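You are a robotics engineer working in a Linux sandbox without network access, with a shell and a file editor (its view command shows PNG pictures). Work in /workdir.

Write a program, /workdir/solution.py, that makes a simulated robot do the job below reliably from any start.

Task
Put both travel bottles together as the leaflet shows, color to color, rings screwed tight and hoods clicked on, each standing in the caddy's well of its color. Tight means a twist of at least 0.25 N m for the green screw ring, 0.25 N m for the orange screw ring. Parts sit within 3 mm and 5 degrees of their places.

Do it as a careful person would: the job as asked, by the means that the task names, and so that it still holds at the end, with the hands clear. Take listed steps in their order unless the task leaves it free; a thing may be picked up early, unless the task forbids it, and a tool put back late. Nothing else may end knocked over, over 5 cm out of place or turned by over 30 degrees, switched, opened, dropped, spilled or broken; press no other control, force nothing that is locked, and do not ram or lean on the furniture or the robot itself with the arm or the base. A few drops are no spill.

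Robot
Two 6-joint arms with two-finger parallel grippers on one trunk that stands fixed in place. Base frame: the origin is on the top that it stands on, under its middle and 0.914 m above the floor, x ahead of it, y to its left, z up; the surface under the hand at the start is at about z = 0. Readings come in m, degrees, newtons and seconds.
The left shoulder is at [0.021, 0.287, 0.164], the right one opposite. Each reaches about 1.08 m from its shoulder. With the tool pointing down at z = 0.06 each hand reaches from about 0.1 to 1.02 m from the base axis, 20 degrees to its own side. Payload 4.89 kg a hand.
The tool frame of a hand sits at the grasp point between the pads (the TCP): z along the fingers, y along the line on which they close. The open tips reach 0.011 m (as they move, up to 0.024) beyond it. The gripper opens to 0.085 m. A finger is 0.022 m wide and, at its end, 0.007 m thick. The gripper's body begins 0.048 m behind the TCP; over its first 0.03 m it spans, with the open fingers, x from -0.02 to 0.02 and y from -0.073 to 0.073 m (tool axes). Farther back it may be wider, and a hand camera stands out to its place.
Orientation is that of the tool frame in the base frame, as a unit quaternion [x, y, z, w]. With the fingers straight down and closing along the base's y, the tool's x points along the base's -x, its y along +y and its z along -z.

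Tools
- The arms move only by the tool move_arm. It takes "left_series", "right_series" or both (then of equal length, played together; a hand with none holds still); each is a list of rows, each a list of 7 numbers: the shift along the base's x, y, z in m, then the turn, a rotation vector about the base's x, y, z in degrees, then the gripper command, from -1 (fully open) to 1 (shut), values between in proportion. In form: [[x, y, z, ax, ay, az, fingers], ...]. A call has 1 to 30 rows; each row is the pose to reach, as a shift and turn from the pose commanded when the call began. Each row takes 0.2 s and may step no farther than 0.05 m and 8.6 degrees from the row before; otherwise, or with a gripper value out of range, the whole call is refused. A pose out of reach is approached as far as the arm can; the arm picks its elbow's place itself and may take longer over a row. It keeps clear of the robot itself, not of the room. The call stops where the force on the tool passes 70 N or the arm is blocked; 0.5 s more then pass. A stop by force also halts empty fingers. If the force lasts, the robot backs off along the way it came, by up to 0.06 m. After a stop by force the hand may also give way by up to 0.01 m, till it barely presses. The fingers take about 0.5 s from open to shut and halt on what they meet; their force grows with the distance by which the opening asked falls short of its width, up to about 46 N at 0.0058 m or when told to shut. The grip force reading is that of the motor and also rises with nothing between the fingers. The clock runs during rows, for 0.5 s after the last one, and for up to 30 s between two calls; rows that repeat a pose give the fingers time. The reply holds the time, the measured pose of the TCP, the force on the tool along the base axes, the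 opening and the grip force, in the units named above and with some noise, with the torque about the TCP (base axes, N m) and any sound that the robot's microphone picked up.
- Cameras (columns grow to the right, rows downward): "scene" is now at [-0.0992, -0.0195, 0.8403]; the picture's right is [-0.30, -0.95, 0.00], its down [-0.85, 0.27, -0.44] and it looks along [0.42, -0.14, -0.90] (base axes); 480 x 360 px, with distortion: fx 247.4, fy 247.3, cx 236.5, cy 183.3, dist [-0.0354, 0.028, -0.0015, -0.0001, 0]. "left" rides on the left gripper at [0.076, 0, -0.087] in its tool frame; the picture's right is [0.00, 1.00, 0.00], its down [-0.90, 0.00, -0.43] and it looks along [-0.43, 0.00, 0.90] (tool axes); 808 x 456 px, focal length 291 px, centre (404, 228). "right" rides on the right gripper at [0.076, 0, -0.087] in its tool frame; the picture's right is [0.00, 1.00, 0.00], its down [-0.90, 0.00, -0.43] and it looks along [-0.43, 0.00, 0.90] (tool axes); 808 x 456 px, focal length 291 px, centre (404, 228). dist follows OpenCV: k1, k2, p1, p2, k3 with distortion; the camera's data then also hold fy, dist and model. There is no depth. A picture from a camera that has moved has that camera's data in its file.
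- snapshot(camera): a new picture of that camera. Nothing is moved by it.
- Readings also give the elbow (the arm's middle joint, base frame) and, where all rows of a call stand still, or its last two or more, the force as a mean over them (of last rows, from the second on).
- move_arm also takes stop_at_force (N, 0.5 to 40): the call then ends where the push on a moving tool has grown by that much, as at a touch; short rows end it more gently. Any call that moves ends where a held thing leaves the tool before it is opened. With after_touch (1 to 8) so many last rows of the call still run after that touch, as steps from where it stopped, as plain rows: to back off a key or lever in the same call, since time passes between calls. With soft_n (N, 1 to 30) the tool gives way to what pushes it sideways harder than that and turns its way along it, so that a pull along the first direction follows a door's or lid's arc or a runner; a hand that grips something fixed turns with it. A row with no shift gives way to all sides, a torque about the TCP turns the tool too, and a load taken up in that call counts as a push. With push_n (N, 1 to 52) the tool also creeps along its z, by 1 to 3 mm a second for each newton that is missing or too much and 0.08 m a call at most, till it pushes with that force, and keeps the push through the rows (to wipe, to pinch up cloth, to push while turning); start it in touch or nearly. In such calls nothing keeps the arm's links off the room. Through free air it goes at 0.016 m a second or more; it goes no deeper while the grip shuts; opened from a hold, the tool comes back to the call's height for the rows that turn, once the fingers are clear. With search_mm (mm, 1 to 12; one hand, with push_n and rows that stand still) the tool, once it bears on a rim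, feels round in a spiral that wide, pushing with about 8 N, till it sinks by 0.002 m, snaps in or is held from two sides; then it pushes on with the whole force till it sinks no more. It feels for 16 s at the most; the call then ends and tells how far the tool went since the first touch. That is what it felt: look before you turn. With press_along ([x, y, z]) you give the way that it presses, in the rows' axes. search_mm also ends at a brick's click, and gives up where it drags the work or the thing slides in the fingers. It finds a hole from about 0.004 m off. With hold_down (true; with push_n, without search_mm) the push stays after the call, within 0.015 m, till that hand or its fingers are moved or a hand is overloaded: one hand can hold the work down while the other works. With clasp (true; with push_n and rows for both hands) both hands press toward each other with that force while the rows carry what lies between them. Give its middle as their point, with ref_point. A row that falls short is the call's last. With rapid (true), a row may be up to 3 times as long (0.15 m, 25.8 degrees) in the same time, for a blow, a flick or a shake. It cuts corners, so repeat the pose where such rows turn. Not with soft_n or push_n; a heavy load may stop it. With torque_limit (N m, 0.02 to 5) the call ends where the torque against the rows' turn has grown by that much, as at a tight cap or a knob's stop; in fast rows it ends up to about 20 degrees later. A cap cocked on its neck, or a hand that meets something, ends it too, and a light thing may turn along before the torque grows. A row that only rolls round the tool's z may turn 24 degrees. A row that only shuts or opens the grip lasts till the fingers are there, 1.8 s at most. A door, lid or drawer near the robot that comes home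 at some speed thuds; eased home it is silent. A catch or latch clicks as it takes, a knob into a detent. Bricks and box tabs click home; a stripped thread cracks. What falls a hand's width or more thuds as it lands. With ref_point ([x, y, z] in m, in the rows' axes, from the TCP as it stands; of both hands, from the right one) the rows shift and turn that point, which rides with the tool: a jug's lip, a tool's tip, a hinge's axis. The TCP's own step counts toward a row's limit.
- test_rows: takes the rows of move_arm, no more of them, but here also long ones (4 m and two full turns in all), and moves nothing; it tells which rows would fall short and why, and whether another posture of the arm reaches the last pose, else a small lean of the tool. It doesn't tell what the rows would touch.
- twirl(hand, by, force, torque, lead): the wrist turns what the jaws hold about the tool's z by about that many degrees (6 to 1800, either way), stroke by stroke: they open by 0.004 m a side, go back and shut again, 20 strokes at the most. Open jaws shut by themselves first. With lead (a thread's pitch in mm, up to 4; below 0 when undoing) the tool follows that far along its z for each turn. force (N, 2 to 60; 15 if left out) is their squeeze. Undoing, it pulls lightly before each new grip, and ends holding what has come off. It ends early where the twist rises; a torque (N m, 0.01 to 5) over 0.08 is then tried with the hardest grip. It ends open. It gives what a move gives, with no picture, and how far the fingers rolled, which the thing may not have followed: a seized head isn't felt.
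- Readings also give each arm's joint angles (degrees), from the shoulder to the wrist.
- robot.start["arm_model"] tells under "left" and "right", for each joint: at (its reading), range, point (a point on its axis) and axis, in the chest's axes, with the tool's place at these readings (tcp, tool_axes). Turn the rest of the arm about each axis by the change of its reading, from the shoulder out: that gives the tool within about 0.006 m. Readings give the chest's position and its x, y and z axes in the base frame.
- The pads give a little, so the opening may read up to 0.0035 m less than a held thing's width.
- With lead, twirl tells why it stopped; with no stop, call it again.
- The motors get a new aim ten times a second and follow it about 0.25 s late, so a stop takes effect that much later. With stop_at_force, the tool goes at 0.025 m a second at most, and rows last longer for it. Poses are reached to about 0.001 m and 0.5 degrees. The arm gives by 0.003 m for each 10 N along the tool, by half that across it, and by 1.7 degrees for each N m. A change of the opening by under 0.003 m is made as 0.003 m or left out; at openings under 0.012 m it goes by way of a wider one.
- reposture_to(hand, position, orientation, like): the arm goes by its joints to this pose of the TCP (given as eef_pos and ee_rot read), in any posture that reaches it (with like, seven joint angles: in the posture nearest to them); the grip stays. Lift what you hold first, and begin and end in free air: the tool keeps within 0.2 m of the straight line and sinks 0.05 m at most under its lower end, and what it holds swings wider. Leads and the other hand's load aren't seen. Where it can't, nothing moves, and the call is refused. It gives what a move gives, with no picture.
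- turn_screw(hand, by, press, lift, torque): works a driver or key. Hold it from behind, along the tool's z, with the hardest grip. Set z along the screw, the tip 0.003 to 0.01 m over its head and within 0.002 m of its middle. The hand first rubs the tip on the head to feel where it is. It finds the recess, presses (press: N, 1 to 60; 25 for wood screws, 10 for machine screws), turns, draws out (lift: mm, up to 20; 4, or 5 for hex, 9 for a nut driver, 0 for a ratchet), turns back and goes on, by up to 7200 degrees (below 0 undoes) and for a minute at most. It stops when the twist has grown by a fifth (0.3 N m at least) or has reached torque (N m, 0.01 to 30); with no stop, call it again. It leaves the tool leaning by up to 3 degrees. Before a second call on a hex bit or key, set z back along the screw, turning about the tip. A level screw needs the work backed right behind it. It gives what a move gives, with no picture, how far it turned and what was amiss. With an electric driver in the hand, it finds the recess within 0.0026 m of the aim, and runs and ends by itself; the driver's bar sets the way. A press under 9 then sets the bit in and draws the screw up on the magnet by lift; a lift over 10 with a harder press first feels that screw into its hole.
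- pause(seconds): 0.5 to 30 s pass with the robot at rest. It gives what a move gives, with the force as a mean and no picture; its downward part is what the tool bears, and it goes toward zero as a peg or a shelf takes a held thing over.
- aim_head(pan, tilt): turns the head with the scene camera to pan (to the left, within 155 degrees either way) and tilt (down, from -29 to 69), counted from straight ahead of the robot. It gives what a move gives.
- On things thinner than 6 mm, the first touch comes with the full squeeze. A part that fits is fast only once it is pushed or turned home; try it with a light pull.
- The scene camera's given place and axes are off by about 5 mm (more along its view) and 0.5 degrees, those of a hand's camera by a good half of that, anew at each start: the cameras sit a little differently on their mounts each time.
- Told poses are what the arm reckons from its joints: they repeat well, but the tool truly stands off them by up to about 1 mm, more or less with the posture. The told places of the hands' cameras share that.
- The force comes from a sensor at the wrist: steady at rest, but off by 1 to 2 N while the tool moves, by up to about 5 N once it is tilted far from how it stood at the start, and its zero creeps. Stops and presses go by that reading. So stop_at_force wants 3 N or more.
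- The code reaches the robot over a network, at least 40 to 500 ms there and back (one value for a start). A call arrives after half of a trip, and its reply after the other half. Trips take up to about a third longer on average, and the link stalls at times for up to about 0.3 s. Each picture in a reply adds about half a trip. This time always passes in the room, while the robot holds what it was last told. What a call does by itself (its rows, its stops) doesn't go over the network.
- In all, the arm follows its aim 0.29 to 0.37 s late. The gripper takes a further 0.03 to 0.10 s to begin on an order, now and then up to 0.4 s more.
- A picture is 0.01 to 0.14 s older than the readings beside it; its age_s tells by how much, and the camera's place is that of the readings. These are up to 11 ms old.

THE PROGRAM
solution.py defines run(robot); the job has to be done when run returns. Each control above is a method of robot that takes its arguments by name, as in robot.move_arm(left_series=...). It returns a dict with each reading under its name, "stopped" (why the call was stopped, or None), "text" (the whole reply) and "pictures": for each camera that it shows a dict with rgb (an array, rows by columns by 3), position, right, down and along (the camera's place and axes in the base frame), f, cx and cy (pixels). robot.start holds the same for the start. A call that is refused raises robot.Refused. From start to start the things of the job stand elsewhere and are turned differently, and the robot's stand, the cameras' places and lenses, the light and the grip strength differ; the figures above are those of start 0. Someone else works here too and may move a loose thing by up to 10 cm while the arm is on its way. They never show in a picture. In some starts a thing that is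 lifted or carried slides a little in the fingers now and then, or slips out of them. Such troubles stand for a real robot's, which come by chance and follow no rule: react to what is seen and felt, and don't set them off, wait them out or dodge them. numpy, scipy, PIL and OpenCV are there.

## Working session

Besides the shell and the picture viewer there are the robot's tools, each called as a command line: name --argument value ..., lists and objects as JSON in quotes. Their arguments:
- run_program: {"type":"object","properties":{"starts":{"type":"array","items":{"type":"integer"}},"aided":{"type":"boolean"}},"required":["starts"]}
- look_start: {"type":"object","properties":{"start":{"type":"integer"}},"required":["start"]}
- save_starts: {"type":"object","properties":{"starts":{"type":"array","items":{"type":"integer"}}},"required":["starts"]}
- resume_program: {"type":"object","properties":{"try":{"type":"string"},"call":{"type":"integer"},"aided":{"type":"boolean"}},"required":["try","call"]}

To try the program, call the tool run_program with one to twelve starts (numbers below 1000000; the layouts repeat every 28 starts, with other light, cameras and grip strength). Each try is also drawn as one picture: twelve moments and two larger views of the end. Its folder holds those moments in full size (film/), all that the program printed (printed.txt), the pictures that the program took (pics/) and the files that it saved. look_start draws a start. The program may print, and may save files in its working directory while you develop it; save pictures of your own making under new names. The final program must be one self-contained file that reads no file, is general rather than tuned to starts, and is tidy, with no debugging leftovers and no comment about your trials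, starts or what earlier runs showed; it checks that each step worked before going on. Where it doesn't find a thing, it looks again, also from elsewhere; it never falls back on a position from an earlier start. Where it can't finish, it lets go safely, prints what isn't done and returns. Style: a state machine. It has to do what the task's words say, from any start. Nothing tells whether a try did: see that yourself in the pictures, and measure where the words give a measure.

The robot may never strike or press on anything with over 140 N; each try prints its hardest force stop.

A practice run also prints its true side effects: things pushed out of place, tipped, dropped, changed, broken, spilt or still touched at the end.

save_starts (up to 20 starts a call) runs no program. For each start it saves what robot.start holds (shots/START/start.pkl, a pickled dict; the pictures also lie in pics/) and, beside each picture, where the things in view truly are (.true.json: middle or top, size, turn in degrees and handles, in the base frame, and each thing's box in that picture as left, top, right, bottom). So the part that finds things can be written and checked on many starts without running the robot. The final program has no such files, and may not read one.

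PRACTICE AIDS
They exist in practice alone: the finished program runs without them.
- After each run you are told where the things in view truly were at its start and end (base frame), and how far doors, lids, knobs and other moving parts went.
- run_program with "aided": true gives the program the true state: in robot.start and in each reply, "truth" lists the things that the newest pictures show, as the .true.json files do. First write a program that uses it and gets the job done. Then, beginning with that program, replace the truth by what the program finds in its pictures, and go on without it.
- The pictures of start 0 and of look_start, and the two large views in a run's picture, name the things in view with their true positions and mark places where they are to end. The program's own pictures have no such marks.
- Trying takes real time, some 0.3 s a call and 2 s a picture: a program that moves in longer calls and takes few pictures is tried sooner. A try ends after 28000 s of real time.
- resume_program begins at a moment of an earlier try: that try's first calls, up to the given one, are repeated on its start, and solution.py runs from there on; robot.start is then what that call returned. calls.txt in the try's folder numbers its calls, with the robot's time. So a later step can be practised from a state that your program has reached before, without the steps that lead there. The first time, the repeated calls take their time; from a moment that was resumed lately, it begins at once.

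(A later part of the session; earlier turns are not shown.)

View /workdir/tmp/a.png

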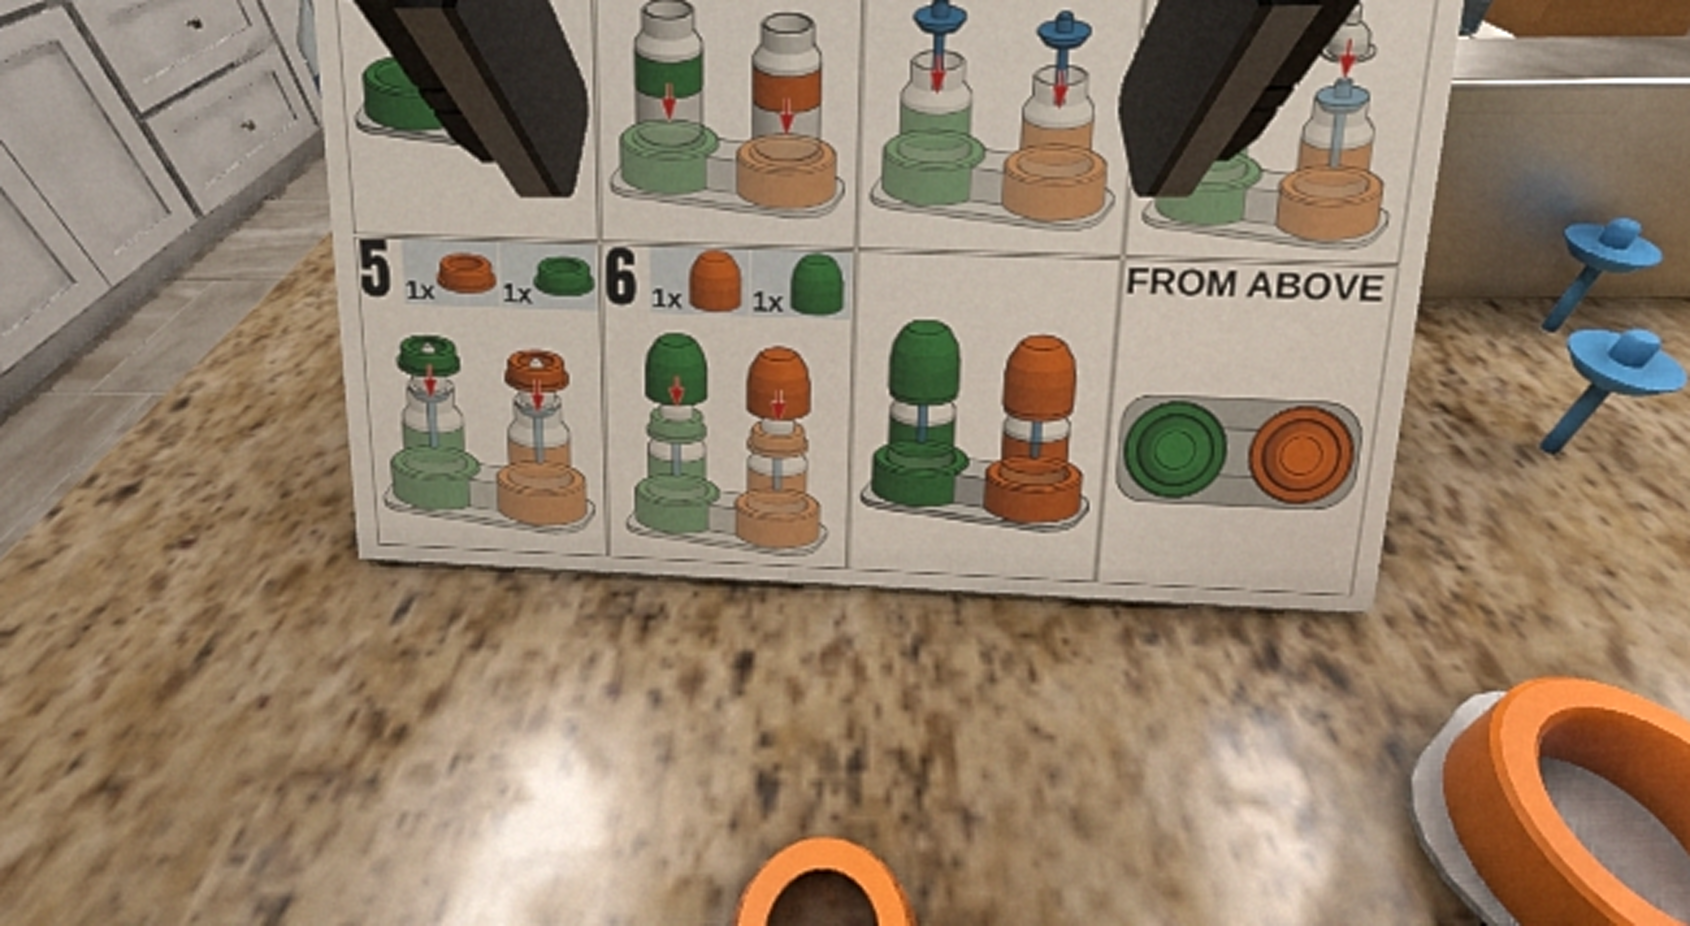

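```bash
cd /workdir; mkdir -p dev; cat > dev/lib.py <<'EOF'
import numpy as np, time, os, pickle, json
from scipy.spatial.transform import Rotation as Rot
Z=np.array([0,0,1.])
def down(yaw, tilt=0, roll=0):
    # yaw 0: camera on the -x side; tilt: fingers lean toward the yaw direction
    return (Rot.from_euler('z', yaw, degrees=True) * Rot.from_euler('y', -tilt, degrees=True)* Rot.from_euler('x', roll, degrees=True) * Rot.from_quat([0,1,0,0])).as_matrix()
M=np.diag([1,-1,1.])
B=np.array([0.06,-0.42,0.164])
def fk(h,q):
    q=np.radians(q); u=np.array([np.cos(q[0]),np.sin(q[0]),0]); n=np.array([-np.sin(q[0]),np.cos(q[0]),0])
    e=B+0.425*(np.sin(q[1])*u+np.cos(q[1])*Z); w=e+0.392*(np.sin(q[1]+q[2])*u+np.cos(q[1]+q[2])*Z)
    ph=q[1]+q[2]-q[3]; a=np.cos(ph)*u-np.sin(ph)*Z; t0=-(np.cos(ph)*Z+np.sin(ph)*u)
    t=np.sin(q[4])*t0+np.cos(q[4])*n
    p=w+0.134*n+0.1*a+0.242*t
    x=-a*np.cos(q[5])-np.cross(t,a)*np.sin(q[5])
    if h=='left': p,x,t=M@p,M@x,M@t
    return p,np.stack([x,np.cross(t,x),t],1)
def q6(r,h):
    q=r[h+'_joint angles']; return np.array([q[0],q[1],q[3],q[4],q[5],q[6]])
class A:
    def __init__(s, robot):
        s.r=robot; s.last=robot.start; s.n=0; s.g={h:(-1 if robot.start[h+'_grip_width']>0.08 else 1) for h in ('left','right')}; s.truth={}
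        s.note(robot.start)
    def note(s,r):
        for t in r.get('truth',[]):
            L=s.truth.setdefault(t['name'],[])
            if t['name'] in('bottle vent','bottle teat'):
                L[:]=[x for x in L if np.linalg.norm(np.array(x['centre'])-t['centre'])>0.02]+[t]
            else: L[:]=[t]
    def pose(s,h): return np.array(s.last[h+'_eef_pos']), Rot.from_quat(s.last[h+'_ee_rot']).as_matrix()
    def rows(s, h, p, R, g, step=0.04,astep=8):
        p0,R0=s.pose(h)
        if R is None: R=R0
        d=np.array(p)-p0; rv=np.degrees(Rot.from_matrix(R@R0.T).as_rotvec())
        n=int(max(np.linalg.norm(d)/step, np.linalg.norm(rv)/astep, 0))+1
        return [[float(x) for x in [*(d*k/n), *(rv*k/n), g]] for k in range(1,n+1)]
    def rep(s,h,tag):
        r=s.last; s.note(r)
        extra=[l for l in r['text'].split('\n') if not l.startswith(('left_','right_','chest','head','clock')) and 'joints allow' not in l]
        print(tag,h,r[h+'_eef_pos'],'F',r[h+'_ft_force'],'T',r[h+'_ft_torque'],'w',r[h+'_grip_width'],r[h+'_gripper_force'],'t',r['clock'],extra)
    def go(s,h,p,R=None,g=None,step=0.04,hold=0,**kw):
        if g is not None: s.g[h]=g
        rows=s.rows(h,p,R,s.g[h],step)
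        if len(rows)>30:
            s.last=s.r.move_arm(**{h+'_series':rows[:30]},**kw); return s.go(h,p,R,g,step,hold,**kw)
        rows+=[rows[-1]]*hold
        s.last=s.r.move_arm(**{h+'_series':rows},**kw)
        s.rep(h,'go %s'%np.round(p,4))
        return s.last
    def raw(s,h,rows,**kw):
        s.g[h]=rows[-1][6]
        s.last=s.r.move_arm(**{h+'_series':[[float(x) for x in r] for r in rows]},**kw); s.rep(h,'raw'); return s.last
    def grip(s,h,w):
        g=1-2*w/0.085
        return s.raw(h,[[0,0,0,0,0,0,g]]*2)
    def snap(s,c,tag=''):
        r=s.r.snapshot(camera=c); s.note(r)
        p=dict(r['pictures'][c]); p['truth']=r.get('truth'); p['last']={k:v for k,v in s.last.items() if k not in('pictures','truth')}; p['cam']=c
        pickle.dump(p,open('p%02d_%s%s.pkl'%(s.n,c,tag),'wb')); s.n+=1
        return p
    def show(s,c,*words):
        p=s.snap(c)
        for t in p['truth']:
            if any(w in t['name'] for w in words): print('   ',t['name'],t['centre'],'yaw',t.get('yaw'),'tilt',t.get('tilt'),t.get('foot_top_z'))
EOF
python3 - <<'EOF'
import sys; sys.path.insert(0,'dev')
from lib import *
for i in range(3):
    s=pickle.load(open(f'shots/{i}/start.pkl','rb'))
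    for h in ['left','right']:
        p,R=fk(h,q6(s,h)); print(p-s[h+'_eef_pos'], np.degrees(Rot.from_matrix(R@Rot.from_quat(s[h+'_ee_rot']).as_matrix().T).as_rotvec()))
p,R=fk('left',[19.4, -35.8, 138.9, 126.9, 98.3, 17.6]); print(p, Rot.from_matrix(R).as_quat())
EOF
cat > solution.py <<'EOF'
import sys; sys.path.insert(0,'/workdir/dev')
from lib import *
def run(robot):
    a=A(robot)
    for h in ('left','right'):
        p,R=a.pose(h); a.go(h,[p[0],p[1],0.42])
    a.go('left',[0.5,0.5,0.45],down(0,-15)); a.go('right',[0.5,-0.5,0.45],down(0,-15))
    for h,sg in (('left',1),('right',-1)):
        a.snap(h)
        a.go(h,[0.42,sg*0.22,0.45],down(0,-25)); a.snap(h)
        a.go(h,[0.22,sg*0.05,0.40],down(-sg*20,-25)); a.snap(h)
        a.go(h,[0.40,sg*0.45,0.42],down(sg*20,-30)); a.snap(h)
        a.go(h,[0.5,sg*0.5,0.45],down(0,-15))
    a.snap('scene')
    json.dump(a.truth,open('truth.json','w'))
EOF
```

```text
[-8.63246289e-05  5.60773204e-04 -5.61720675e-04] [ 2.78991106e-02  9.60293686e-02 -1.17152009e-15]
[-0.00018632 -0.00019724 -0.00071189] [2.45307386e-02 9.69445350e-02 4.83793219e-16]
[-3.68603544e-04 -1.84033685e-04 -7.70249920e-05] [ 0.04272394 -0.00720784 -0.11462885]
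[ 0.00014315 -0.00024929  0.00046049] [ 4.17867074e-02 -9.08508178e-02 -8.27191055e-16]
[ 0.00041816 -0.00043725  0.00017923] [-0.03180114 -0.09480871 -0.11459149]
[-0.00026735 -0.00046658 -0.00023943] [3.23658972e-15 1.14591521e-01 3.23658972e-18]
[0.33017295 0.21982801 0.2411083 ] [4.08739539e-04 9.76057338e-01 1.89526141e-03 2.17504746e-01]
```

run_program --starts '[0]' --aided true

```text
start 0: the program ran to its end; ended at 26 s after 21 calls; force stops 0; side effects: none; picture: runs/005_start0/film.png
truly, at the start (base frame, m): bottle caddy middle [0.267, -0.042, 0.019], turned 36.0 degrees; green travel bottle middle [0.17, -0.491, 0.053], turned -55.0 degrees; bottle vent middle [0.481, -0.125, 0.036], turned 10.0 degrees; orange travel bottle middle [0.119, 0.106, 0.053], turned 126.0 degrees; bottle vent middle [0.575, -0.192, 0.036], turned -57.0 degrees; bottle teat middle [0.208, 0.133, 0.02], turned 169.0 degrees; green screw ring middle [0.254, -0.354, 0.01], turned 29.0 degrees; green bottle hood middle [0.068, -0.21, 0.028], turned 77.0 degrees; orange screw ring middle [0.282, 0.229, 0.01], turned 67.0 degrees; orange bottle hood middle [0.239, -0.247, 0.028], turned 81.0 degrees; scanner cradle plug middle [0.68, 0.03, 0.068], turned 90.0 degrees; bottle leaflet middle [0.498, 0.217, 0.133], turned -93.0 degrees; stretch wrap roll middle [0.75, -0.4, 0.075], turned 90.0 degrees; scanner cradle cord middle [0.738, 0.023, 0.011]; label printer plug middle [0.68, -0.21, 0.068], turned 90.0 degrees; packing tape roll middle [0.78, -0.52, 0.024], turned 90.0 degrees
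truly, at the end (base frame, m): bottle caddy middle [0.267, -0.042, 0.019], turned 36.0 degrees; green travel bottle middle [0.17, -0.491, 0.053], turned -55.0 degrees; bottle vent middle [0.481, -0.125, 0.036], turned 10.0 degrees; bottle teat middle [0.36, -0.482, 0.02], turned -83.0 degrees; orange travel bottle middle [0.119, 0.106, 0.053], turned 126.0 degrees; bottle vent middle [0.575, -0.192, 0.036], turned -57.0 degrees; bottle teat middle [0.208, 0.133, 0.02], turned 169.0 degrees; green screw ring middle [0.254, -0.354, 0.01], turned 29.0 degrees; green bottle hood middle [0.068, -0.21, 0.028], turned 77.0 degrees; orange screw ring middle [0.282, 0.229, 0.01], turned 67.0 degrees; orange bottle hood middle [0.239, -0.247, 0.028], turned 81.0 degrees; sealed water bottle middle [0.65, 0.49, 0.101], turned 90.0 degrees
go [0.6022 0.1224 0.42  ] left [0.6019, 0.1221, 0.4201] F [0.3, 0.8, -0.5] T [-0.11, 0.04, -0.02] w 0.0853 0.1 t 1.5 []
go [ 0.6089 -0.4203  0.42  ] right [0.6084, -0.4203, 0.4207] F [-0.3, 0.1, -0.2] T [-0.02, -0.05, 0.0] w 0.0853 0.1 t 2.8 []
go [0.5  0.5  0.45] left [0.4993, 0.5004, 0.4505] F [0.5, 0.3, 0.1] T [-0.06, 0.04, -0.01] w 0.0853 0.0 t 5.4 []
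go [ 0.5  -0.5   0.45] right [0.5005, -0.5008, 0.4495] F [0.6, 0.0, -0.3] T [0.04, 0.09, 0.01] w 0.0853 0.1 t 6.9 []
go [0.42 0.22 0.45] left [0.42, 0.2189, 0.4503] F [0.9, 0.9, 0.3] T [-0.15, 0.09, 0.06] w 0.0853 0.0 t 9.3 []
go [0.22 0.05 0.4 ] left [0.2198, 0.051, 0.3999] F [1.5, 0.4, 0.2] T [-0.1, 0.17, 0.06] w 0.0853 0.1 t 11.6 []
go [0.4  0.45 0.42] left [0.4002, 0.4502, 0.4195] F [0.8, -0.3, 1.3] T [0.04, 0.0, -0.05] w 0.0853 0.1 t 14.7 []
go [0.5  0.5  0.45] left [0.5004, 0.4998, 0.4504] F [-0.6, 0.7, 0.0] T [-0.13, -0.1, 0.02] w 0.0853 0.0 t 16.2 []
go [ 0.42 -0.22  0.45] right [0.4197, -0.2198, 0.4506] F [0.7, -0.6, -0.3] T [0.11, 0.07, -0.03] w 0.0853 0.0 t 18.6 []
go [ 0.22 -0.05  0.4 ] right [0.2201, -0.0501, 0.3997] F [1.0, -0.1, -0.1] T [0.03, 0.12, 0.01] w 0.0853 0.0 t 20.9 []
go [ 0.4  -0.45  0.42] right [0.4008, -0.4508, 0.4204] F [0.3, -0.5, -1.2] T [0.11, 0.09, -0.01] w 0.0853 0.0 t 23.9 []
go [ 0.5  -0.5   0.45] right [0.4998, -0.4997, 0.45] F [0.1, 0.4, -0.6] T [-0.05, 0.02, 0.02] w 0.0853 0.1 t 25.4 []
```

```bash
cd /workdir; cat > dev/mont.py <<'EOF'
import sys,cv2,numpy as np,glob,pickle
def load(f):
    if f.endswith('.pkl'): return pickle.load(open(f,'rb'))['rgb'][:,:,::-1].copy()
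    return cv2.imread(f)
out,cols,scale=sys.argv[1],int(sys.argv[2]),float(sys.argv[3])
fs=sys.argv[4:]
ims=[load(f) for f in fs]
H=max(i.shape[0] for i in ims); W=max(i.shape[1] for i in ims)
c=np.zeros((H*((len(ims)+cols-1)//cols),W*cols,3),np.uint8)
for k,(im,f) in enumerate(zip(ims,fs)):
    cv2.putText(im,f.split('/')[-1][:-4],(5,18),0,0.6,(0,255,255),2)
    c[k//cols*H:k//cols*H+im.shape[0],k%cols*W:k%cols*W+im.shape[1]]=im
cv2.imwrite(out,cv2.resize(c,None,fx=scale,fy=scale,interpolation=cv2.INTER_AREA if scale<1 else cv2.INTER_CUBIC))
EOF
python3 dev/mont.py tmp/a.png 2 1 runs/005_start0/p0[0-7]*.pkl; df -h /workdir | tail -1
```

```text
/dev/vda        252G  1.5G   80G   2% /
```

View /workdir/tmp/a.png

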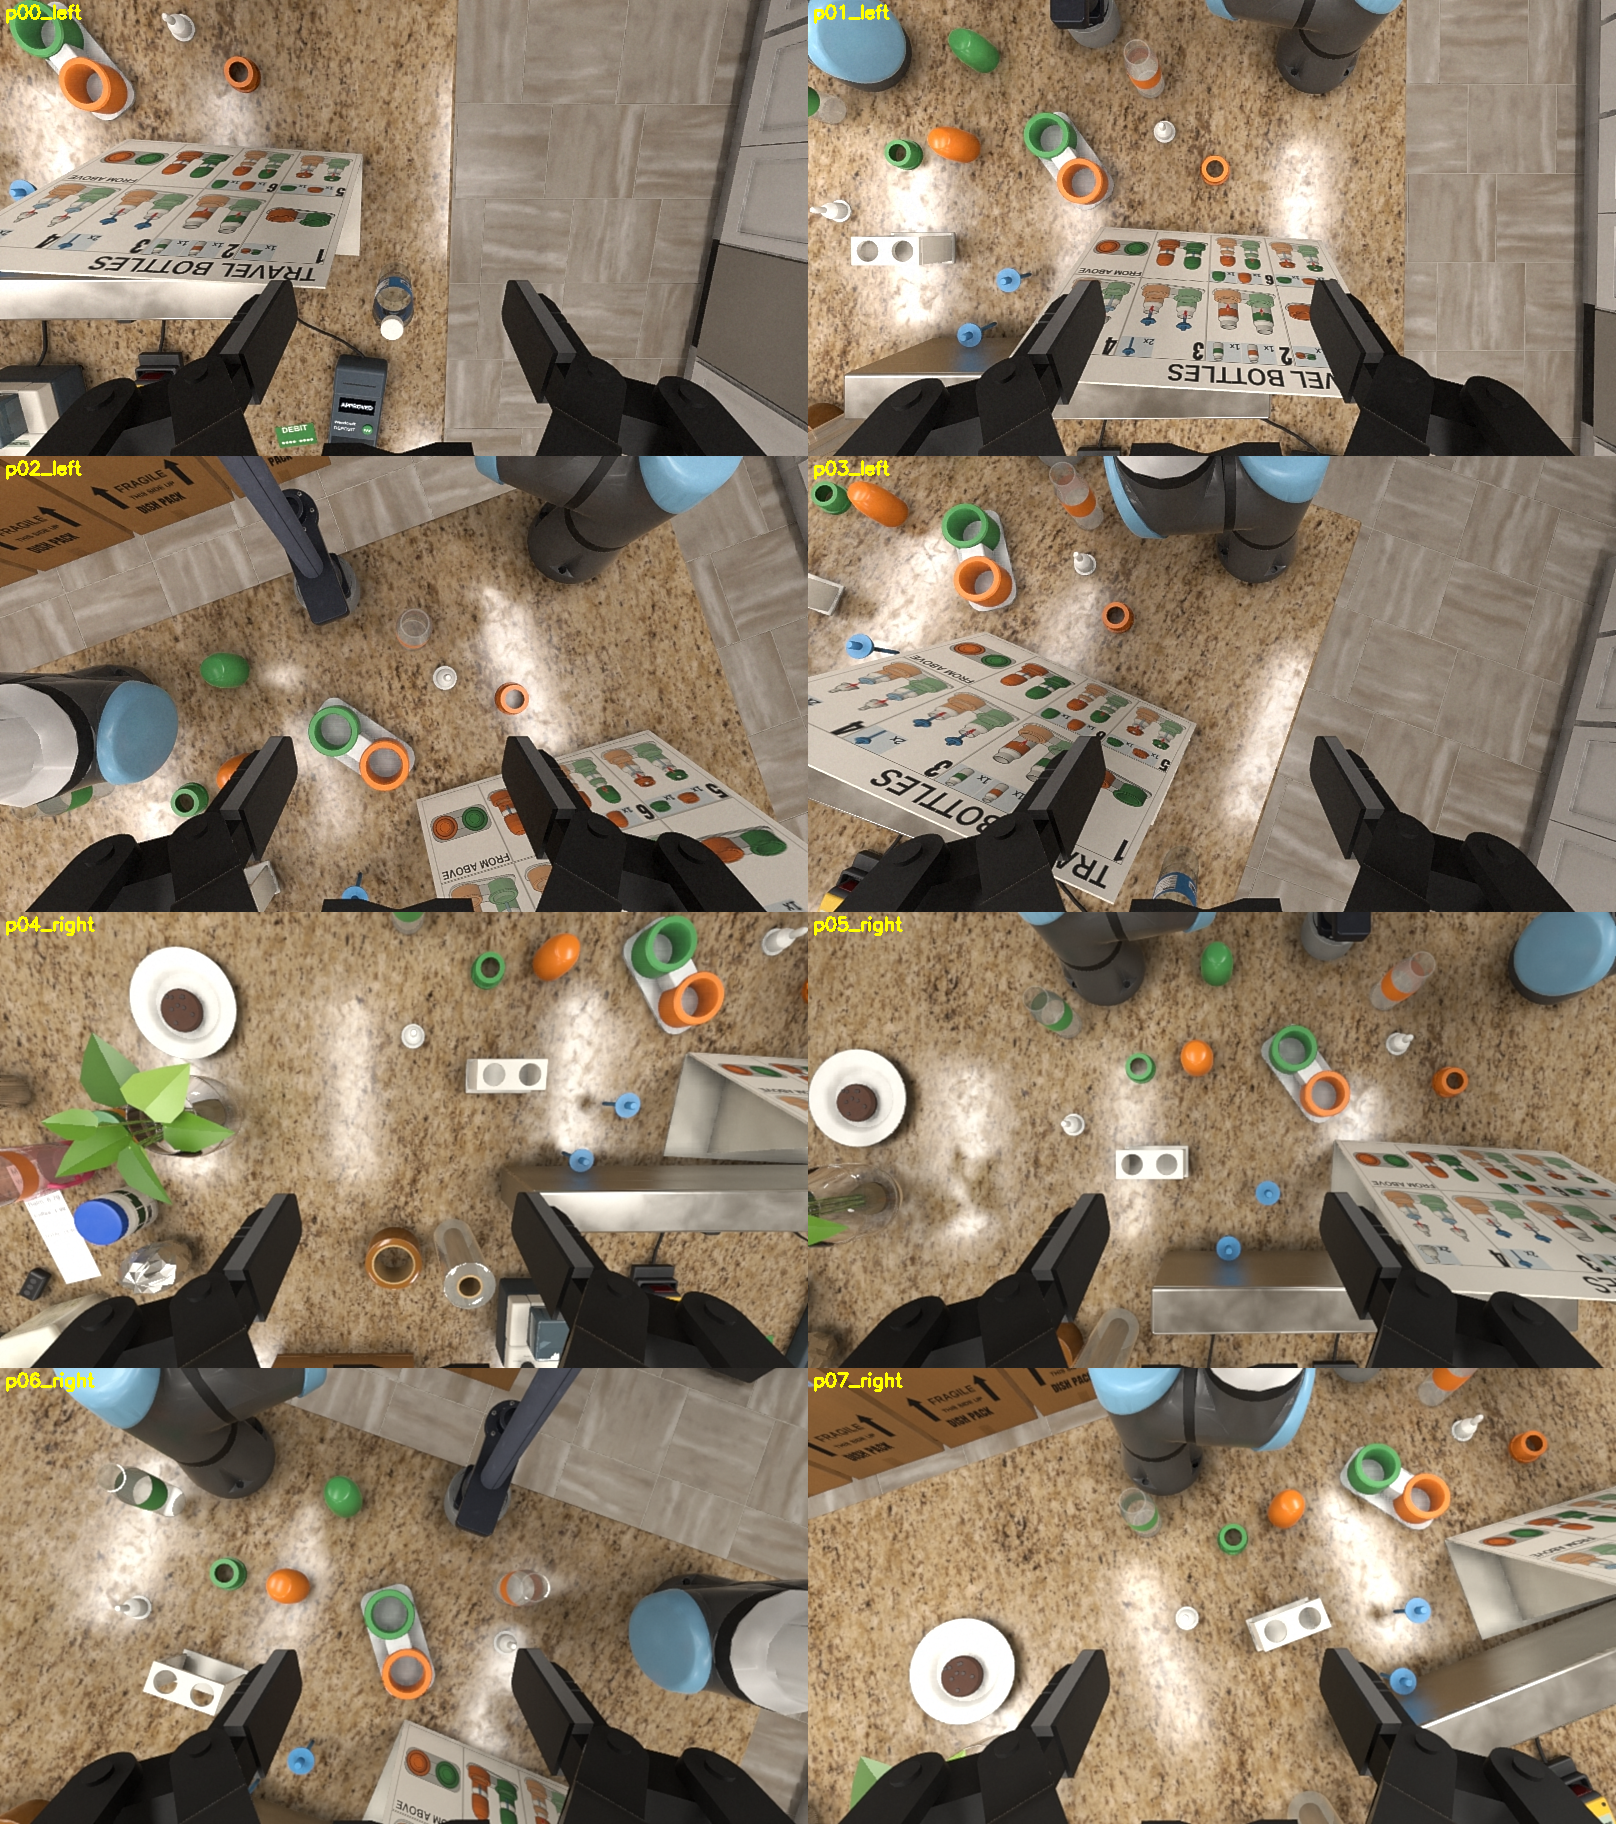

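```bash
cd /workdir; cat >> dev/lib.py <<'EOF'
def look_at(c, target, dist, yaw, tilt):
    """TCP pose that puts the camera at dist from target, along its axis"""
    R=down(yaw,tilt); along=R@np.array([-0.429,0,0.903])
    return np.array(target)-dist*along-R@np.array([0.076,0,-0.087]),R
def survey(a):
    for h in ('left','right'):
        p,R=a.pose(h); a.go(h,[p[0],p[1],0.42])
    a.go('left',[0.5,0.5,0.45],down(0,-15)); a.go('right',[0.5,-0.5,0.45],down(0,-15))
    for h,sg in (('left',1),('right',-1)):
        a.snap(h)
        a.go(h,[0.42,sg*0.22,0.45],down(0,-25)); a.snap(h)
        a.go(h,[0.22,sg*0.05,0.40],down(-sg*20,-25)); a.snap(h)
        a.go(h,[0.40,sg*0.45,0.42],down(sg*20,-30)); a.snap(h)
        a.go(h,[0.5,sg*0.5,0.45],down(0,-15))
    a.snap('scene')
    json.dump(a.truth,open('truth.json','w'))
EOF
cat > solution.py <<'EOF'
import sys; sys.path.insert(0,'/workdir/dev')
from lib import *
def run(robot):
    a=A(robot)
    survey(a)
EOF
```

```text
(no output)
```

run_program --starts '[24]' --aided true

```text
start 24: the program ran to its end; ended at 34 s after 21 calls; force stops 0; side effects: none; picture: runs/006_start24/film.png
truly, at the start (base frame, m): bottle caddy middle [0.405, 0.003, 0.019], turned 178.0 degrees; green travel bottle middle [0.541, -0.152, 0.053], turned -78.0 degrees; bottle vent middle [0.243, -0.075, 0.036], turned 159.0 degrees; bottle teat middle [0.449, -0.098, 0.02], turned 114.0 degrees; orange travel bottle middle [0.272, 0.101, 0.053], turned -177.0 degrees; bottle vent middle [0.349, -0.15, 0.036], turned 146.0 degrees; bottle teat middle [0.165, 0.208, 0.02], turned 60.0 degrees; green screw ring middle [0.445, -0.373, 0.01], turned -68.0 degrees; green bottle hood middle [0.253, -0.259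, 0.028], turned 173.0 degrees; orange screw ring middle [0.136, 0.121, 0.01], turned 41.0 degrees; orange bottle hood middle [0.344, -0.272, 0.028], turned 80.0 degrees; stretch wrap roll middle [0.75, -0.3, 0.075], turned 90.0 degrees; packing tape roll middle [0.78, -0.42, 0.024], turned 90.0 degrees; scanner cradle cord middle [0.738, 0.123, 0.011]; label printer plug middle [0.68, -0.11, 0.068], turned 90.0 degrees; bottle leaflet middle [0.461, 0.363, 0.133], turned -80.0 degrees
truly, at the end (base frame, m): bottle caddy middle [0.405, 0.003, 0.019], turned 178.0 degrees; green travel bottle middle [0.541, -0.152, 0.053], turned -78.0 degrees; bottle vent middle [0.243, -0.075, 0.036], turned 159.0 degrees; bottle teat middle [0.449, -0.098, 0.02], turned 114.0 degrees; orange travel bottle middle [0.272, 0.101, 0.053], turned -177.0 degrees; bottle vent middle [0.349, -0.15, 0.036], turned 146.0 degrees; bottle teat middle [0.165, 0.208, 0.02], turned 60.0 degrees; green screw ring middle [0.445, -0.373, 0.01], turned -68.0 degrees; green bottle hood middle [0.253, -0.259, 0.028], turned 173.0 degrees; orange screw ring middle [0.136, 0.121, 0.01], turned 41.0 degrees; orange bottle hood middle [0.344, -0.272, 0.028], turned 80.0 degrees; bottle leaflet middle [0.461, 0.363, 0.133], turned -80.0 degrees; sealed water bottle middle [0.65, 0.59, 0.101], turned 90.0 degrees; pothos cutting middle [0.496, -0.736, 0.115], turned 90.0 degrees
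go [0.5505 0.1095 0.42  ] left [0.55, 0.1093, 0.4201] F [-0.9, -0.1, -0.2] T [0.02, -0.13, -0.02] w 0.0852 0.0 t 1.6 []
go [ 0.6364 -0.4412  0.42  ] right [0.6363, -0.4411, 0.4196] F [0.2, 0.1, -0.3] T [-0.02, 0.01, -0.01] w 0.0852 0.0 t 3.5 []
go [0.5  0.5  0.45] left [0.4998, 0.5007, 0.4503] F [-0.7, 0.8, -0.4] T [-0.07, -0.07, 0.04] w 0.0852 0.0 t 6.4 []
go [ 0.5  -0.5   0.45] right [0.5, -0.5002, 0.4503] F [0.1, 0.5, -0.8] T [-0.07, 0.05, 0.0] w 0.0852 0.0 t 8.2 []
go [0.42 0.22 0.45] left [0.4196, 0.2198, 0.4495] F [-1.1, 0.8, 0.3] T [-0.08, -0.11, 0.04] w 0.0852 0.2 t 11.3 []
go [0.22 0.05 0.4 ] left [0.2198, 0.0499, 0.3999] F [-0.7, 1.4, -0.7] T [-0.13, -0.06, 0.07] w 0.0852 0.2 t 14.2 []
go [0.4  0.45 0.42] left [0.4009, 0.4507, 0.4203] F [-2.0, 0.0, 1.2] T [0.08, -0.34, 0.09] w 0.0852 0.1 t 17.9 []
go [0.5  0.5  0.45] left [0.5003, 0.4994, 0.4504] F [-1.5, -0.7, 0.1] T [0.1, -0.2, -0.01] w 0.0852 0.1 t 20.3 []
go [ 0.42 -0.22  0.45] right [0.4192, -0.2192, 0.4497] F [0.6, 0.5, -1.4] T [-0.05, 0.14, 0.01] w 0.0852 0.1 t 23.4 []
go [ 0.22 -0.05  0.4 ] right [0.2203, -0.0502, 0.4007] F [0.3, 0.8, -1.4] T [-0.13, 0.11, 0.03] w 0.0852 0.1 t 26.7 []
go [ 0.4  -0.45  0.42] right [0.3999, -0.451, 0.4194] F [-0.2, 1.1, -1.8] T [-0.09, 0.1, 0.04] w 0.0852 0.0 t 30.5 []
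go [ 0.5  -0.5   0.45] right [0.5006, -0.4998, 0.45] F [0.2, 0.4, -1.1] T [-0.06, 0.06, 0.01] w 0.0852 0.1 t 32.8 []
```

```bash
cd /workdir; cat > solution.py <<'EOF'
import sys; sys.path.insert(0,'/workdir/dev')
from lib import *
def run(robot):
    a=A(robot)
    p,R=look_at('left',[0.33,-0.05,0.27],0.19,-90,64.6)
    a.go('left',[0.36,0.25,0.42],down(-45,30))
    a.go('left',p,R)
    h='right'
    def show(xy,z,w,tag):
        a.go(h,[*xy,0.22],down(0),g=-1); a.snap(h,tag)
        a.go(h,[*xy,z+0.07]); a.snap(h,tag)
        a.go(h,[*xy,z],step=0.02); a.snap(h,tag)
        a.grip(h,w); a.snap(h,tag)
        a.go(h,[*xy,0.22],step=0.02); a.snap(h,tag)
        a.go(h,[0.33,-0.06,0.25+z],down(0)); a.snap('left',tag)
        a.go(h,[0.33,-0.06,0.25+z],down(90)); a.show('left',tag)
        a.go(h,[*xy,0.22],down(0))
        a.go(h,[*xy,z+0.01])
        a.go(h,[*xy,z-0.004],stop_at_force=4)
        a.grip(h,0.085)
        a.go(h,[*xy,0.22],step=0.02); a.show(h,tag)
    show((0.541,-0.152),0.075,0.045,'travel')
    show((0.445,-0.373),0.024,0.045,'ring')
    show((0.344,-0.272),0.028,0.052,'hood')
    show((0.449,-0.098),0.036,0.005,'teat')
    show((0.349,-0.15),0.080,0.005,'vent')
EOF
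```

```text
(no output)
```

resume_program --try "006_start24" --call 21 --aided true

```text
start 24: the program ran to its end; ended at 198 s after 102 calls; force stops 0; side effects: none; picture: runs/007_start24/film.png
truly, at the start (base frame, m): bottle caddy middle [0.405, 0.003, 0.019], turned 178.0 degrees; green travel bottle middle [0.541, -0.152, 0.053], turned -78.0 degrees; bottle vent middle [0.243, -0.075, 0.036], turned 159.0 degrees; bottle teat middle [0.449, -0.098, 0.02], turned 114.0 degrees; orange travel bottle middle [0.272, 0.101, 0.053], turned -177.0 degrees; bottle vent middle [0.349, -0.15, 0.036], turned 146.0 degrees; bottle teat middle [0.165, 0.208, 0.02], turned 60.0 degrees; green screw ring middle [0.445, -0.373, 0.01], turned -68.0 degrees; green bottle hood middle [0.253, -0.259, 0.028], turned 173.0 degrees; orange screw ring middle [0.136, 0.121, 0.01], turned 41.0 degrees; orange bottle hood middle [0.344, -0.272, 0.028], turned 80.0 degrees; stretch wrap roll middle [0.75, -0.3, 0.075], turned 90.0 degrees; packing tape roll middle [0.78, -0.42, 0.024], turned 90.0 degrees; scanner cradle cord middle [0.738, 0.123, 0.011]; label printer plug middle [0.68, -0.11, 0.068], turned 90.0 degrees; bottle leaflet middle [0.461, 0.363, 0.133], turned -80.0 degrees
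truly, at the end (base frame, m): bottle caddy middle [0.405, 0.003, 0.019], turned 178.0 degrees; green travel bottle middle [0.541, -0.152, 0.053], turned -77.0 degrees; bottle vent middle [0.243, -0.075, 0.036], turned 159.0 degrees; bottle teat middle [0.448, -0.098, 0.02], turned 113.0 degrees; orange travel bottle middle [0.272, 0.101, 0.053], turned -177.0 degrees; bottle vent middle [0.349, -0.149, 0.036], turned 147.0 degrees; bottle teat middle [0.165, 0.208, 0.02], turned 60.0 degrees; green screw ring middle [0.444, -0.373, 0.01], turned -72.0 degrees; green bottle hood middle [0.253, -0.259, 0.028], turned 173.0 degrees; orange screw ring middle [0.136, 0.121, 0.01], turned 41.0 degrees; orange bottle hood middle [0.344, -0.272, 0.028], turned 79.0 degrees; drying stand middle [0.43, -0.225, 0.034], turned -90.0 degrees; bottle leaflet middle [0.461, 0.363, 0.133], turned -80.0 degrees
truly, parts that move: label roll cover turns from 0 (shut) to 100 (open) degrees: -0 at the start, -0 to -0 on the way, -0 at the end; wrap top drawer slides from 0 (shut) to 430 (open) mm: 0 at the start, 0 to 0 on the way, 0 at the end; wrap second drawer slides from 0 (shut) to 430 (open) mm: 0 at the start, 0 to 0 on the way, 0 at the end
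go [ 0.449 -0.098  0.032] right [0.4484, -0.0985, 0.0358] F [0.3, 0.2, 0.3] T [0.0, 0.05, 0.02] w 0.0201 50.5 t 163.0 ["stopped in row 1 (right hand): the force on the tool changed by as much as was asked; the commanded pose now lies on the row's line, as far along as the tool got"]
raw right [0.4484, -0.0985, 0.0358] F [0.0, 0.0, -0.1] T [0.01, 0.0, 0.02] w 0.0852 0.2 t 164.7 []
go [ 0.449 -0.098  0.22 ] right [0.449, -0.0979, 0.2204] F [0.0, 0.1, -1.0] T [-0.01, 0.0, 0.0] w 0.0852 0.2 t 167.7 []
    bottle teat [0.448, -0.098, 0.02] yaw 113.0 tilt 0 [0.0, 0.04]
    bottle teat [0.165, 0.208, 0.02] yaw 60.0 tilt 0 [0.0, 0.04]
go [ 0.349 -0.15   0.22 ] right [0.3496, -0.1498, 0.2197] F [0.6, 0.1, -0.1] T [0.02, 0.08, -0.01] w 0.0852 0.0 t 169.8 []
go [ 0.349 -0.15   0.15 ] right [0.3483, -0.1501, 0.1497] F [0.3, 0.2, -0.3] T [0.0, 0.06, 0.0] w 0.0852 0.0 t 171.8 []
go [ 0.349 -0.15   0.08 ] right [0.3488, -0.1495, 0.08] F [0.0, 0.0, -0.1] T [0.01, -0.02, 0.01] w 0.0852 0.0 t 174.1 []
raw right [0.3493, -0.1485, 0.0838] F [-0.1, 2.0, 8.4] T [0.13, -0.01, 0.0] w 0.0132 35.9 t 176.5 []
go [ 0.349 -0.15   0.22 ] right [0.3489, -0.1511, 0.2173] F [0.4, -0.3, -0.8] T [0.05, 0.07, -0.01] w 0.0132 36.1 t 179.4 []
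go [ 0.33 -0.06  0.33] right [0.3304, -0.0602, 0.3292] F [0.3, 0.2, -0.7] T [-0.02, 0.05, 0.0] w 0.0132 36.2 t 181.7 []
go [ 0.33 -0.06  0.33] right [0.3299, -0.0603, 0.33] F [0.0, -0.2, -0.7] T [0.04, 0.0, 0.0] w 0.0129 36.5 t 185.7 []
    bottle vent [0.243, -0.075, 0.036] yaw 159.0 tilt 0 [0.0, 0.073]
    bottle vent [0.329, -0.059, 0.283] yaw -124.0 tilt 1 [0.246, 0.32]
go [ 0.349 -0.15   0.22 ] right [0.3491, -0.1501, 0.22] F [0.0, 0.3, -0.3] T [-0.05, 0.01, 0.02] w 0.0129 35.8 t 189.6 []
go [ 0.349 -0.15   0.09 ] right [0.3488, -0.1496, 0.09] F [0.0, 0.4, 0.0] T [-0.04, -0.02, -0.01] w 0.0129 35.9 t 191.4 []
go [ 0.349 -0.15   0.076] right [0.349, -0.1494, 0.0837] F [0.3, 0.6, 0.5] T [-0.03, -0.02, -0.02] w 0.0129 36.3 t 193.0 ["stopped in row 1 (right hand): the force on the tool changed by as much as was asked; the commanded pose now lies on the row's line, as far along as the tool got"]
raw right [0.3488, -0.1495, 0.0838] F [0.3, 0.4, -0.2] T [-0.05, 0.02, -0.02] w 0.0849 0.1 t 195.0 []
go [ 0.349 -0.15   0.22 ] right [0.3485, -0.1499, 0.2199] F [-0.1, 0.1, -0.4] T [-0.03, -0.02, -0.01] w 0.0849 0.2 t 197.4 []
    bottle vent [0.243, -0.075, 0.036] yaw 159.0 tilt 0 [0.0, 0.073]
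    bottle vent [0.349, -0.149, 0.036] yaw 147.0 tilt 1 [0.0, 0.073]
```

```bash
cd /workdir; grep -E "^raw|stopped|^    " runs/007_start24/printed.txt | cut -c1-150; ls runs/007_start24/*.pkl | wc -l; python3 - <<'EOF'
import pickle,glob,cv2,numpy as np
fs=sorted(glob.glob('runs/007_start24/p*_left*.pkl'))
ims=[pickle.load(open(f,'rb'))['rgb'][:,:,::-1][::-1,::-1][90:350,304:504] for f in fs]
m=np.vstack([np.hstack(ims[0::2]),np.hstack(ims[1::2])])
cv2.imwrite('tmp/a.png',cv2.resize(m,None,fx=2,fy=2,interpolation=cv2.INTER_CUBIC))
EOF
```

```text
raw right [0.5407, -0.1522, 0.0755] F [-0.2, -0.2, 0.3] T [0.04, -0.04, -0.01] w 0.0537 50.8 t 49.1 []
    green travel bottle [0.33, -0.06, 0.302] yaw 12.0 tilt 0 [0.249, 0.354]
    orange travel bottle [0.272, 0.101, 0.053] yaw -177.0 tilt 0 [0.0, 0.105]
go [ 0.541 -0.152  0.071] right [0.5407, -0.1518, 0.0755] F [0.0, 0.1, 0.6] T [0.02, -0.02, 0.01] w 0.0537 50.0 t 66.6 ["stopped in row 1 (right hand)
raw right [0.5407, -0.1518, 0.0755] F [0.0, 0.3, 0.0] T [-0.02, -0.01, 0.01] w 0.0852 0.1 t 68.2 []
    green travel bottle [0.541, -0.152, 0.053] yaw -77.0 tilt 0 [0.0, 0.105]
    orange travel bottle [0.272, 0.101, 0.053] yaw -177.0 tilt 0 [0.0, 0.105]
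raw right [0.4456, -0.3737, 0.0258] F [-1.6, 0.6, 6.0] T [0.03, -0.08, 0.02] w 0.0495 29.3 t 80.8 []
    green screw ring [0.331, -0.061, 0.258] yaw 22.0 tilt 0 [0.248, 0.268]
    orange screw ring [0.136, 0.121, 0.01] yaw 41.0 tilt 0 [0.0, 0.019]
go [ 0.445 -0.373  0.02 ] right [0.4449, -0.3726, 0.0262] F [0.3, 0.0, 0.5] T [0.02, 0.02, 0.01] w 0.0492 26.9 t 99.1 ["stopped in row 1 (right hand):
raw right [0.4449, -0.3726, 0.0261] F [0.4, 0.3, -0.1] T [-0.03, 0.06, 0.02] w 0.0852 0.1 t 100.7 []
    green screw ring [0.444, -0.373, 0.01] yaw -72.0 tilt 0 [0.0, 0.019]
    orange screw ring [0.136, 0.121, 0.01] yaw 41.0 tilt 0 [0.0, 0.019]
raw right [0.3449, -0.272, 0.0284] F [-0.4, 0.3, 0.7] T [-0.04, -0.01, -0.01] w 0.0549 16.2 t 113.4 []
    green bottle hood [0.253, -0.259, 0.028] yaw 173.0 tilt 0 [0.0, 0.056]
    orange bottle hood [0.33, -0.061, 0.277] yaw 169.0 tilt 0 [0.249, 0.305]
go [ 0.344 -0.272  0.024] right [0.3443, -0.2722, 0.0277] F [0.4, 0.3, 0.8] T [-0.02, 0.01, -0.01] w 0.0549 16.1 t 131.5 ["stopped in row 1 (right han
raw right [0.3443, -0.2722, 0.0277] F [0.2, 0.2, 0.5] T [-0.01, 0.02, 0.0] w 0.0849 0.1 t 133.1 []
    green bottle hood [0.253, -0.259, 0.028] yaw 173.0 tilt 0 [0.0, 0.056]
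    orange bottle hood [0.344, -0.272, 0.028] yaw 79.0 tilt 0 [0.0, 0.056]
raw right [0.4491, -0.0982, 0.0361] F [0.1, 0.1, -0.5] T [-0.01, 0.0, 0.0] w 0.0201 50.9 t 145.5 []
    bottle teat [0.33, -0.06, 0.27] yaw -156.0 tilt 0 [0.25, 0.29]
    bottle teat [0.165, 0.208, 0.02] yaw 60.0 tilt 0 [0.0, 0.04]
go [ 0.449 -0.098  0.032] right [0.4484, -0.0985, 0.0358] F [0.3, 0.2, 0.3] T [0.0, 0.05, 0.02] w 0.0201 50.5 t 163.0 ["stopped in row 1 (right hand):
raw right [0.4484, -0.0985, 0.0358] F [0.0, 0.0, -0.1] T [0.01, 0.0, 0.02] w 0.0852 0.2 t 164.7 []
    bottle teat [0.448, -0.098, 0.02] yaw 113.0 tilt 0 [0.0, 0.04]
    bottle teat [0.165, 0.208, 0.02] yaw 60.0 tilt 0 [0.0, 0.04]
raw right [0.3493, -0.1485, 0.0838] F [-0.1, 2.0, 8.4] T [0.13, -0.01, 0.0] w 0.0132 35.9 t 176.5 []
    bottle vent [0.243, -0.075, 0.036] yaw 159.0 tilt 0 [0.0, 0.073]
    bottle vent [0.329, -0.059, 0.283] yaw -124.0 tilt 1 [0.246, 0.32]
go [ 0.349 -0.15   0.076] right [0.349, -0.1494, 0.0837] F [0.3, 0.6, 0.5] T [-0.03, -0.02, -0.02] w 0.0129 36.3 t 193.0 ["stopped in row 1 (right han
raw right [0.3488, -0.1495, 0.0838] F [0.3, 0.4, -0.2] T [-0.05, 0.02, -0.02] w 0.0849 0.1 t 195.0 []
    bottle vent [0.243, -0.075, 0.036] yaw 159.0 tilt 0 [0.0, 0.073]
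    bottle vent [0.349, -0.149, 0.036] yaw 147.0 tilt 1 [0.0, 0.073]
40
```

View /workdir/tmp/a.png

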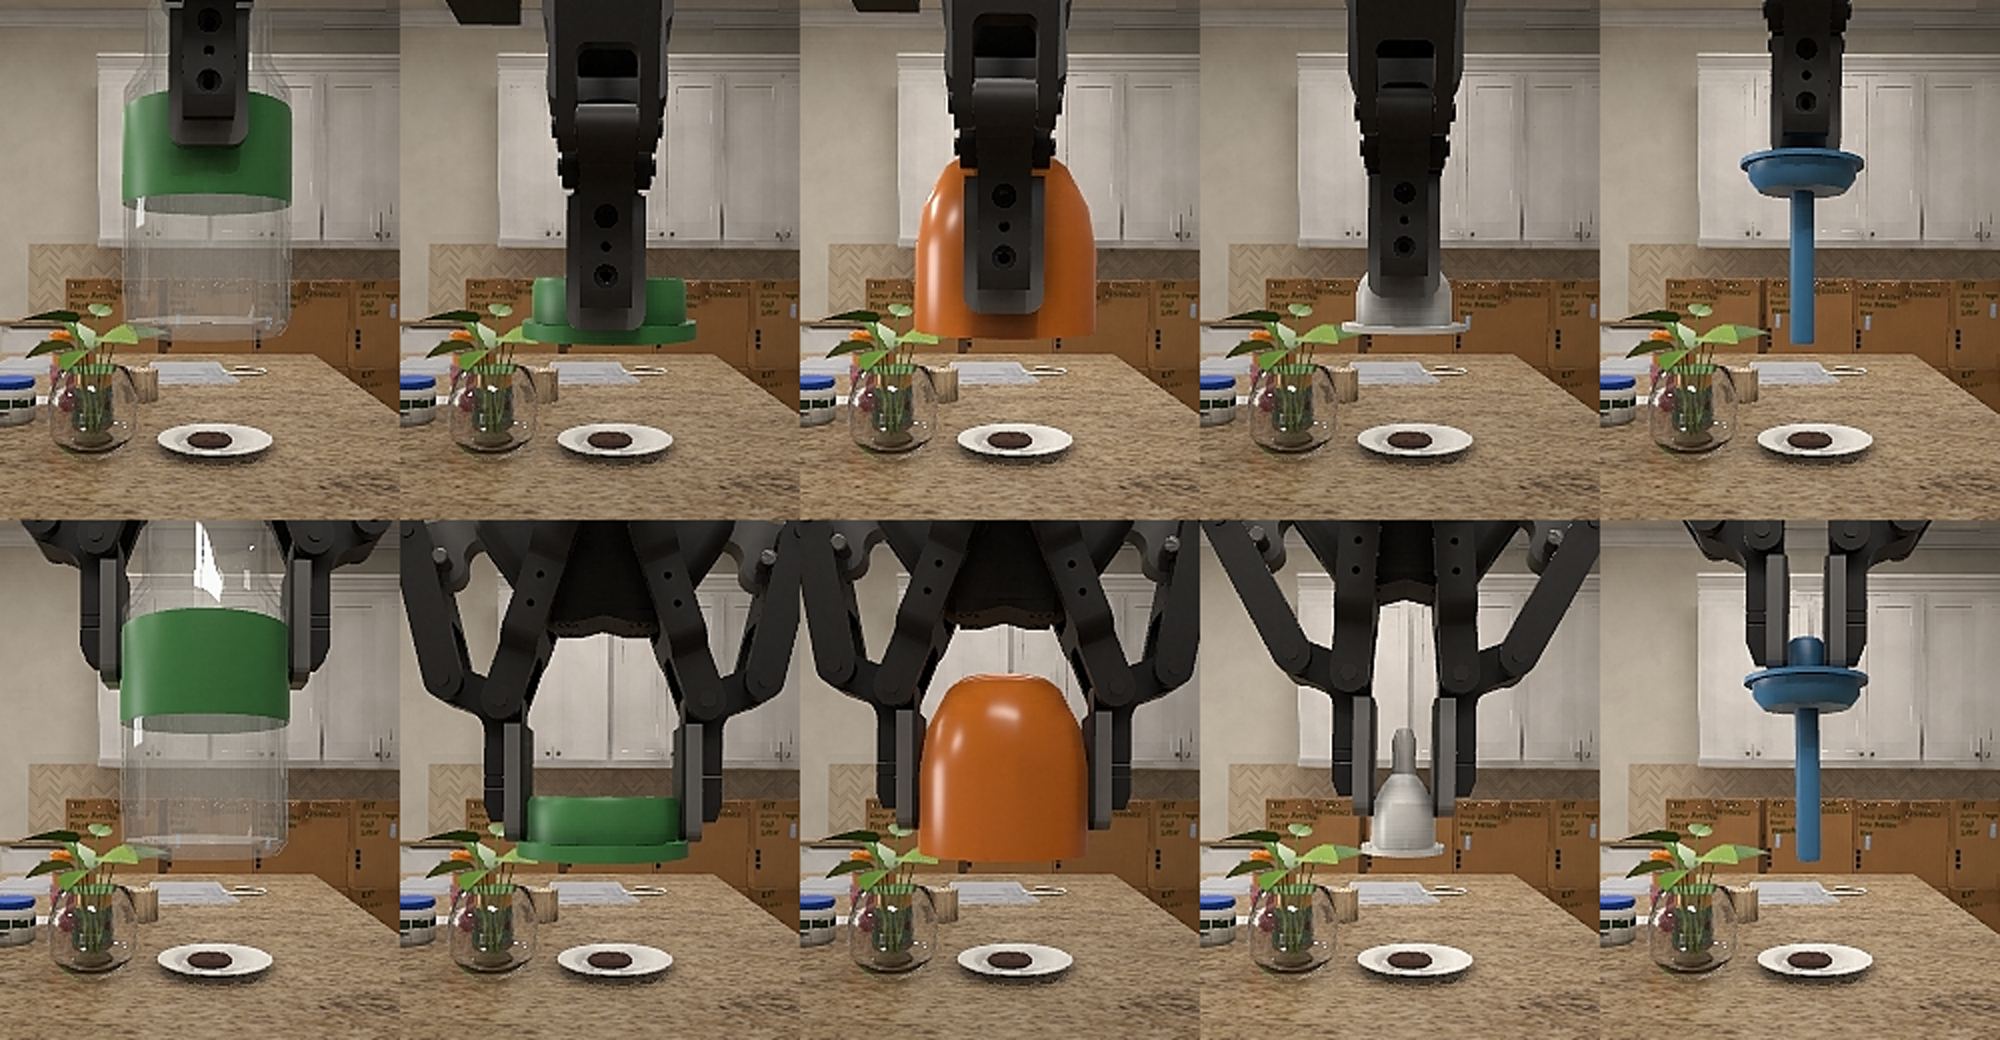

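```bash
cd /workdir; cat > dev/rect.py <<'EOF'
import pickle,glob,cv2,numpy as np
def proj(p,X):
    d=np.asarray(X)-p['position']; z=d@p['along']
    return np.stack([p['cx']+p['f']*(d@p['right'])/z, p['cy']+p['f']*(d@p['down'])/z],-1)
def side(p,base,H=0.11,W=0.04,s=8000):
    v=np.array(base)-p['position']; v[2]=0; v/=np.linalg.norm(v); u=np.cross(v,[0,0,1])
    xs=np.arange(-W,W,1/s); zs=np.arange(H,-0.01,-1/s)
    X=np.array(base)+xs[None,:,None]*u+zs[:,None,None]*np.array([0,0,1])
    uv=proj(p,X).astype(np.float32)-0.5
    im=cv2.remap(p['rgb'][:,:,::-1].copy(),uv[...,0],uv[...,1],cv2.INTER_CUBIC)
    for z in np.arange(0,H,0.005):
        r=int((H-z)*s); 
        for x in np.arange(-W,W,0.005):
            c=int(round((x+W)*s)); cv2.circle(im,(c,r),2 if abs(x)<1e-6 or round(z*1000)%10==0 and round(x*1000)%10==0 else 1,(0,255,255),-1)
        if round(z*1000)%10==0: cv2.putText(im,'%d'%round(z*1000),(2,r),0,0.5,(0,255,255),1)
    return im
EOF
python3 - <<'EOF'
import sys; sys.path.insert(0,'dev')
from rect import *
fs=sorted(glob.glob('runs/007_start24/p*_left*.pkl'))
P=[pickle.load(open(f,'rb')) for f in fs]
ims=[]
for k,zb in ((1,0.0755),(3,0.0258),(5,0.028),(6,0.0361),(9,0.0838)):
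    p=P[k]; t=np.array(p['last']['right_eef_pos']); ims.append(side(p,t-[0,0,zb],W=0.035,H=0.115 if k==1 else 0.075,s=8000))
a=ims[0]; 
top=np.hstack([ims[1][-330:],ims[3][-330:]]); bot=np.hstack([ims[2],ims[4]])
ims[3]=ims[3][-440:];ims[1]=ims[1][-440:]
r=np.vstack([np.hstack([ims[1],ims[3]]),bot]); a=np.vstack([a,np.zeros((r.shape[0]-a.shape[0],a.shape[1],3),np.uint8)])
cv2.imwrite('tmp/a.png',np.hstack([a,r]))
fs=sorted(glob.glob('runs/007_start24/p*_right*.pkl'))
ims=[pickle.load(open(f,'rb'))['rgb'][:,:,::-1][90:456,204:604] for f in fs]
m=np.vstack([np.hstack([ims[k*6+j] for k in range(5)]) for j in (1,2,4)])
cv2.imwrite('tmp/b.png',m)
EOF
```

```text
(no output)
```

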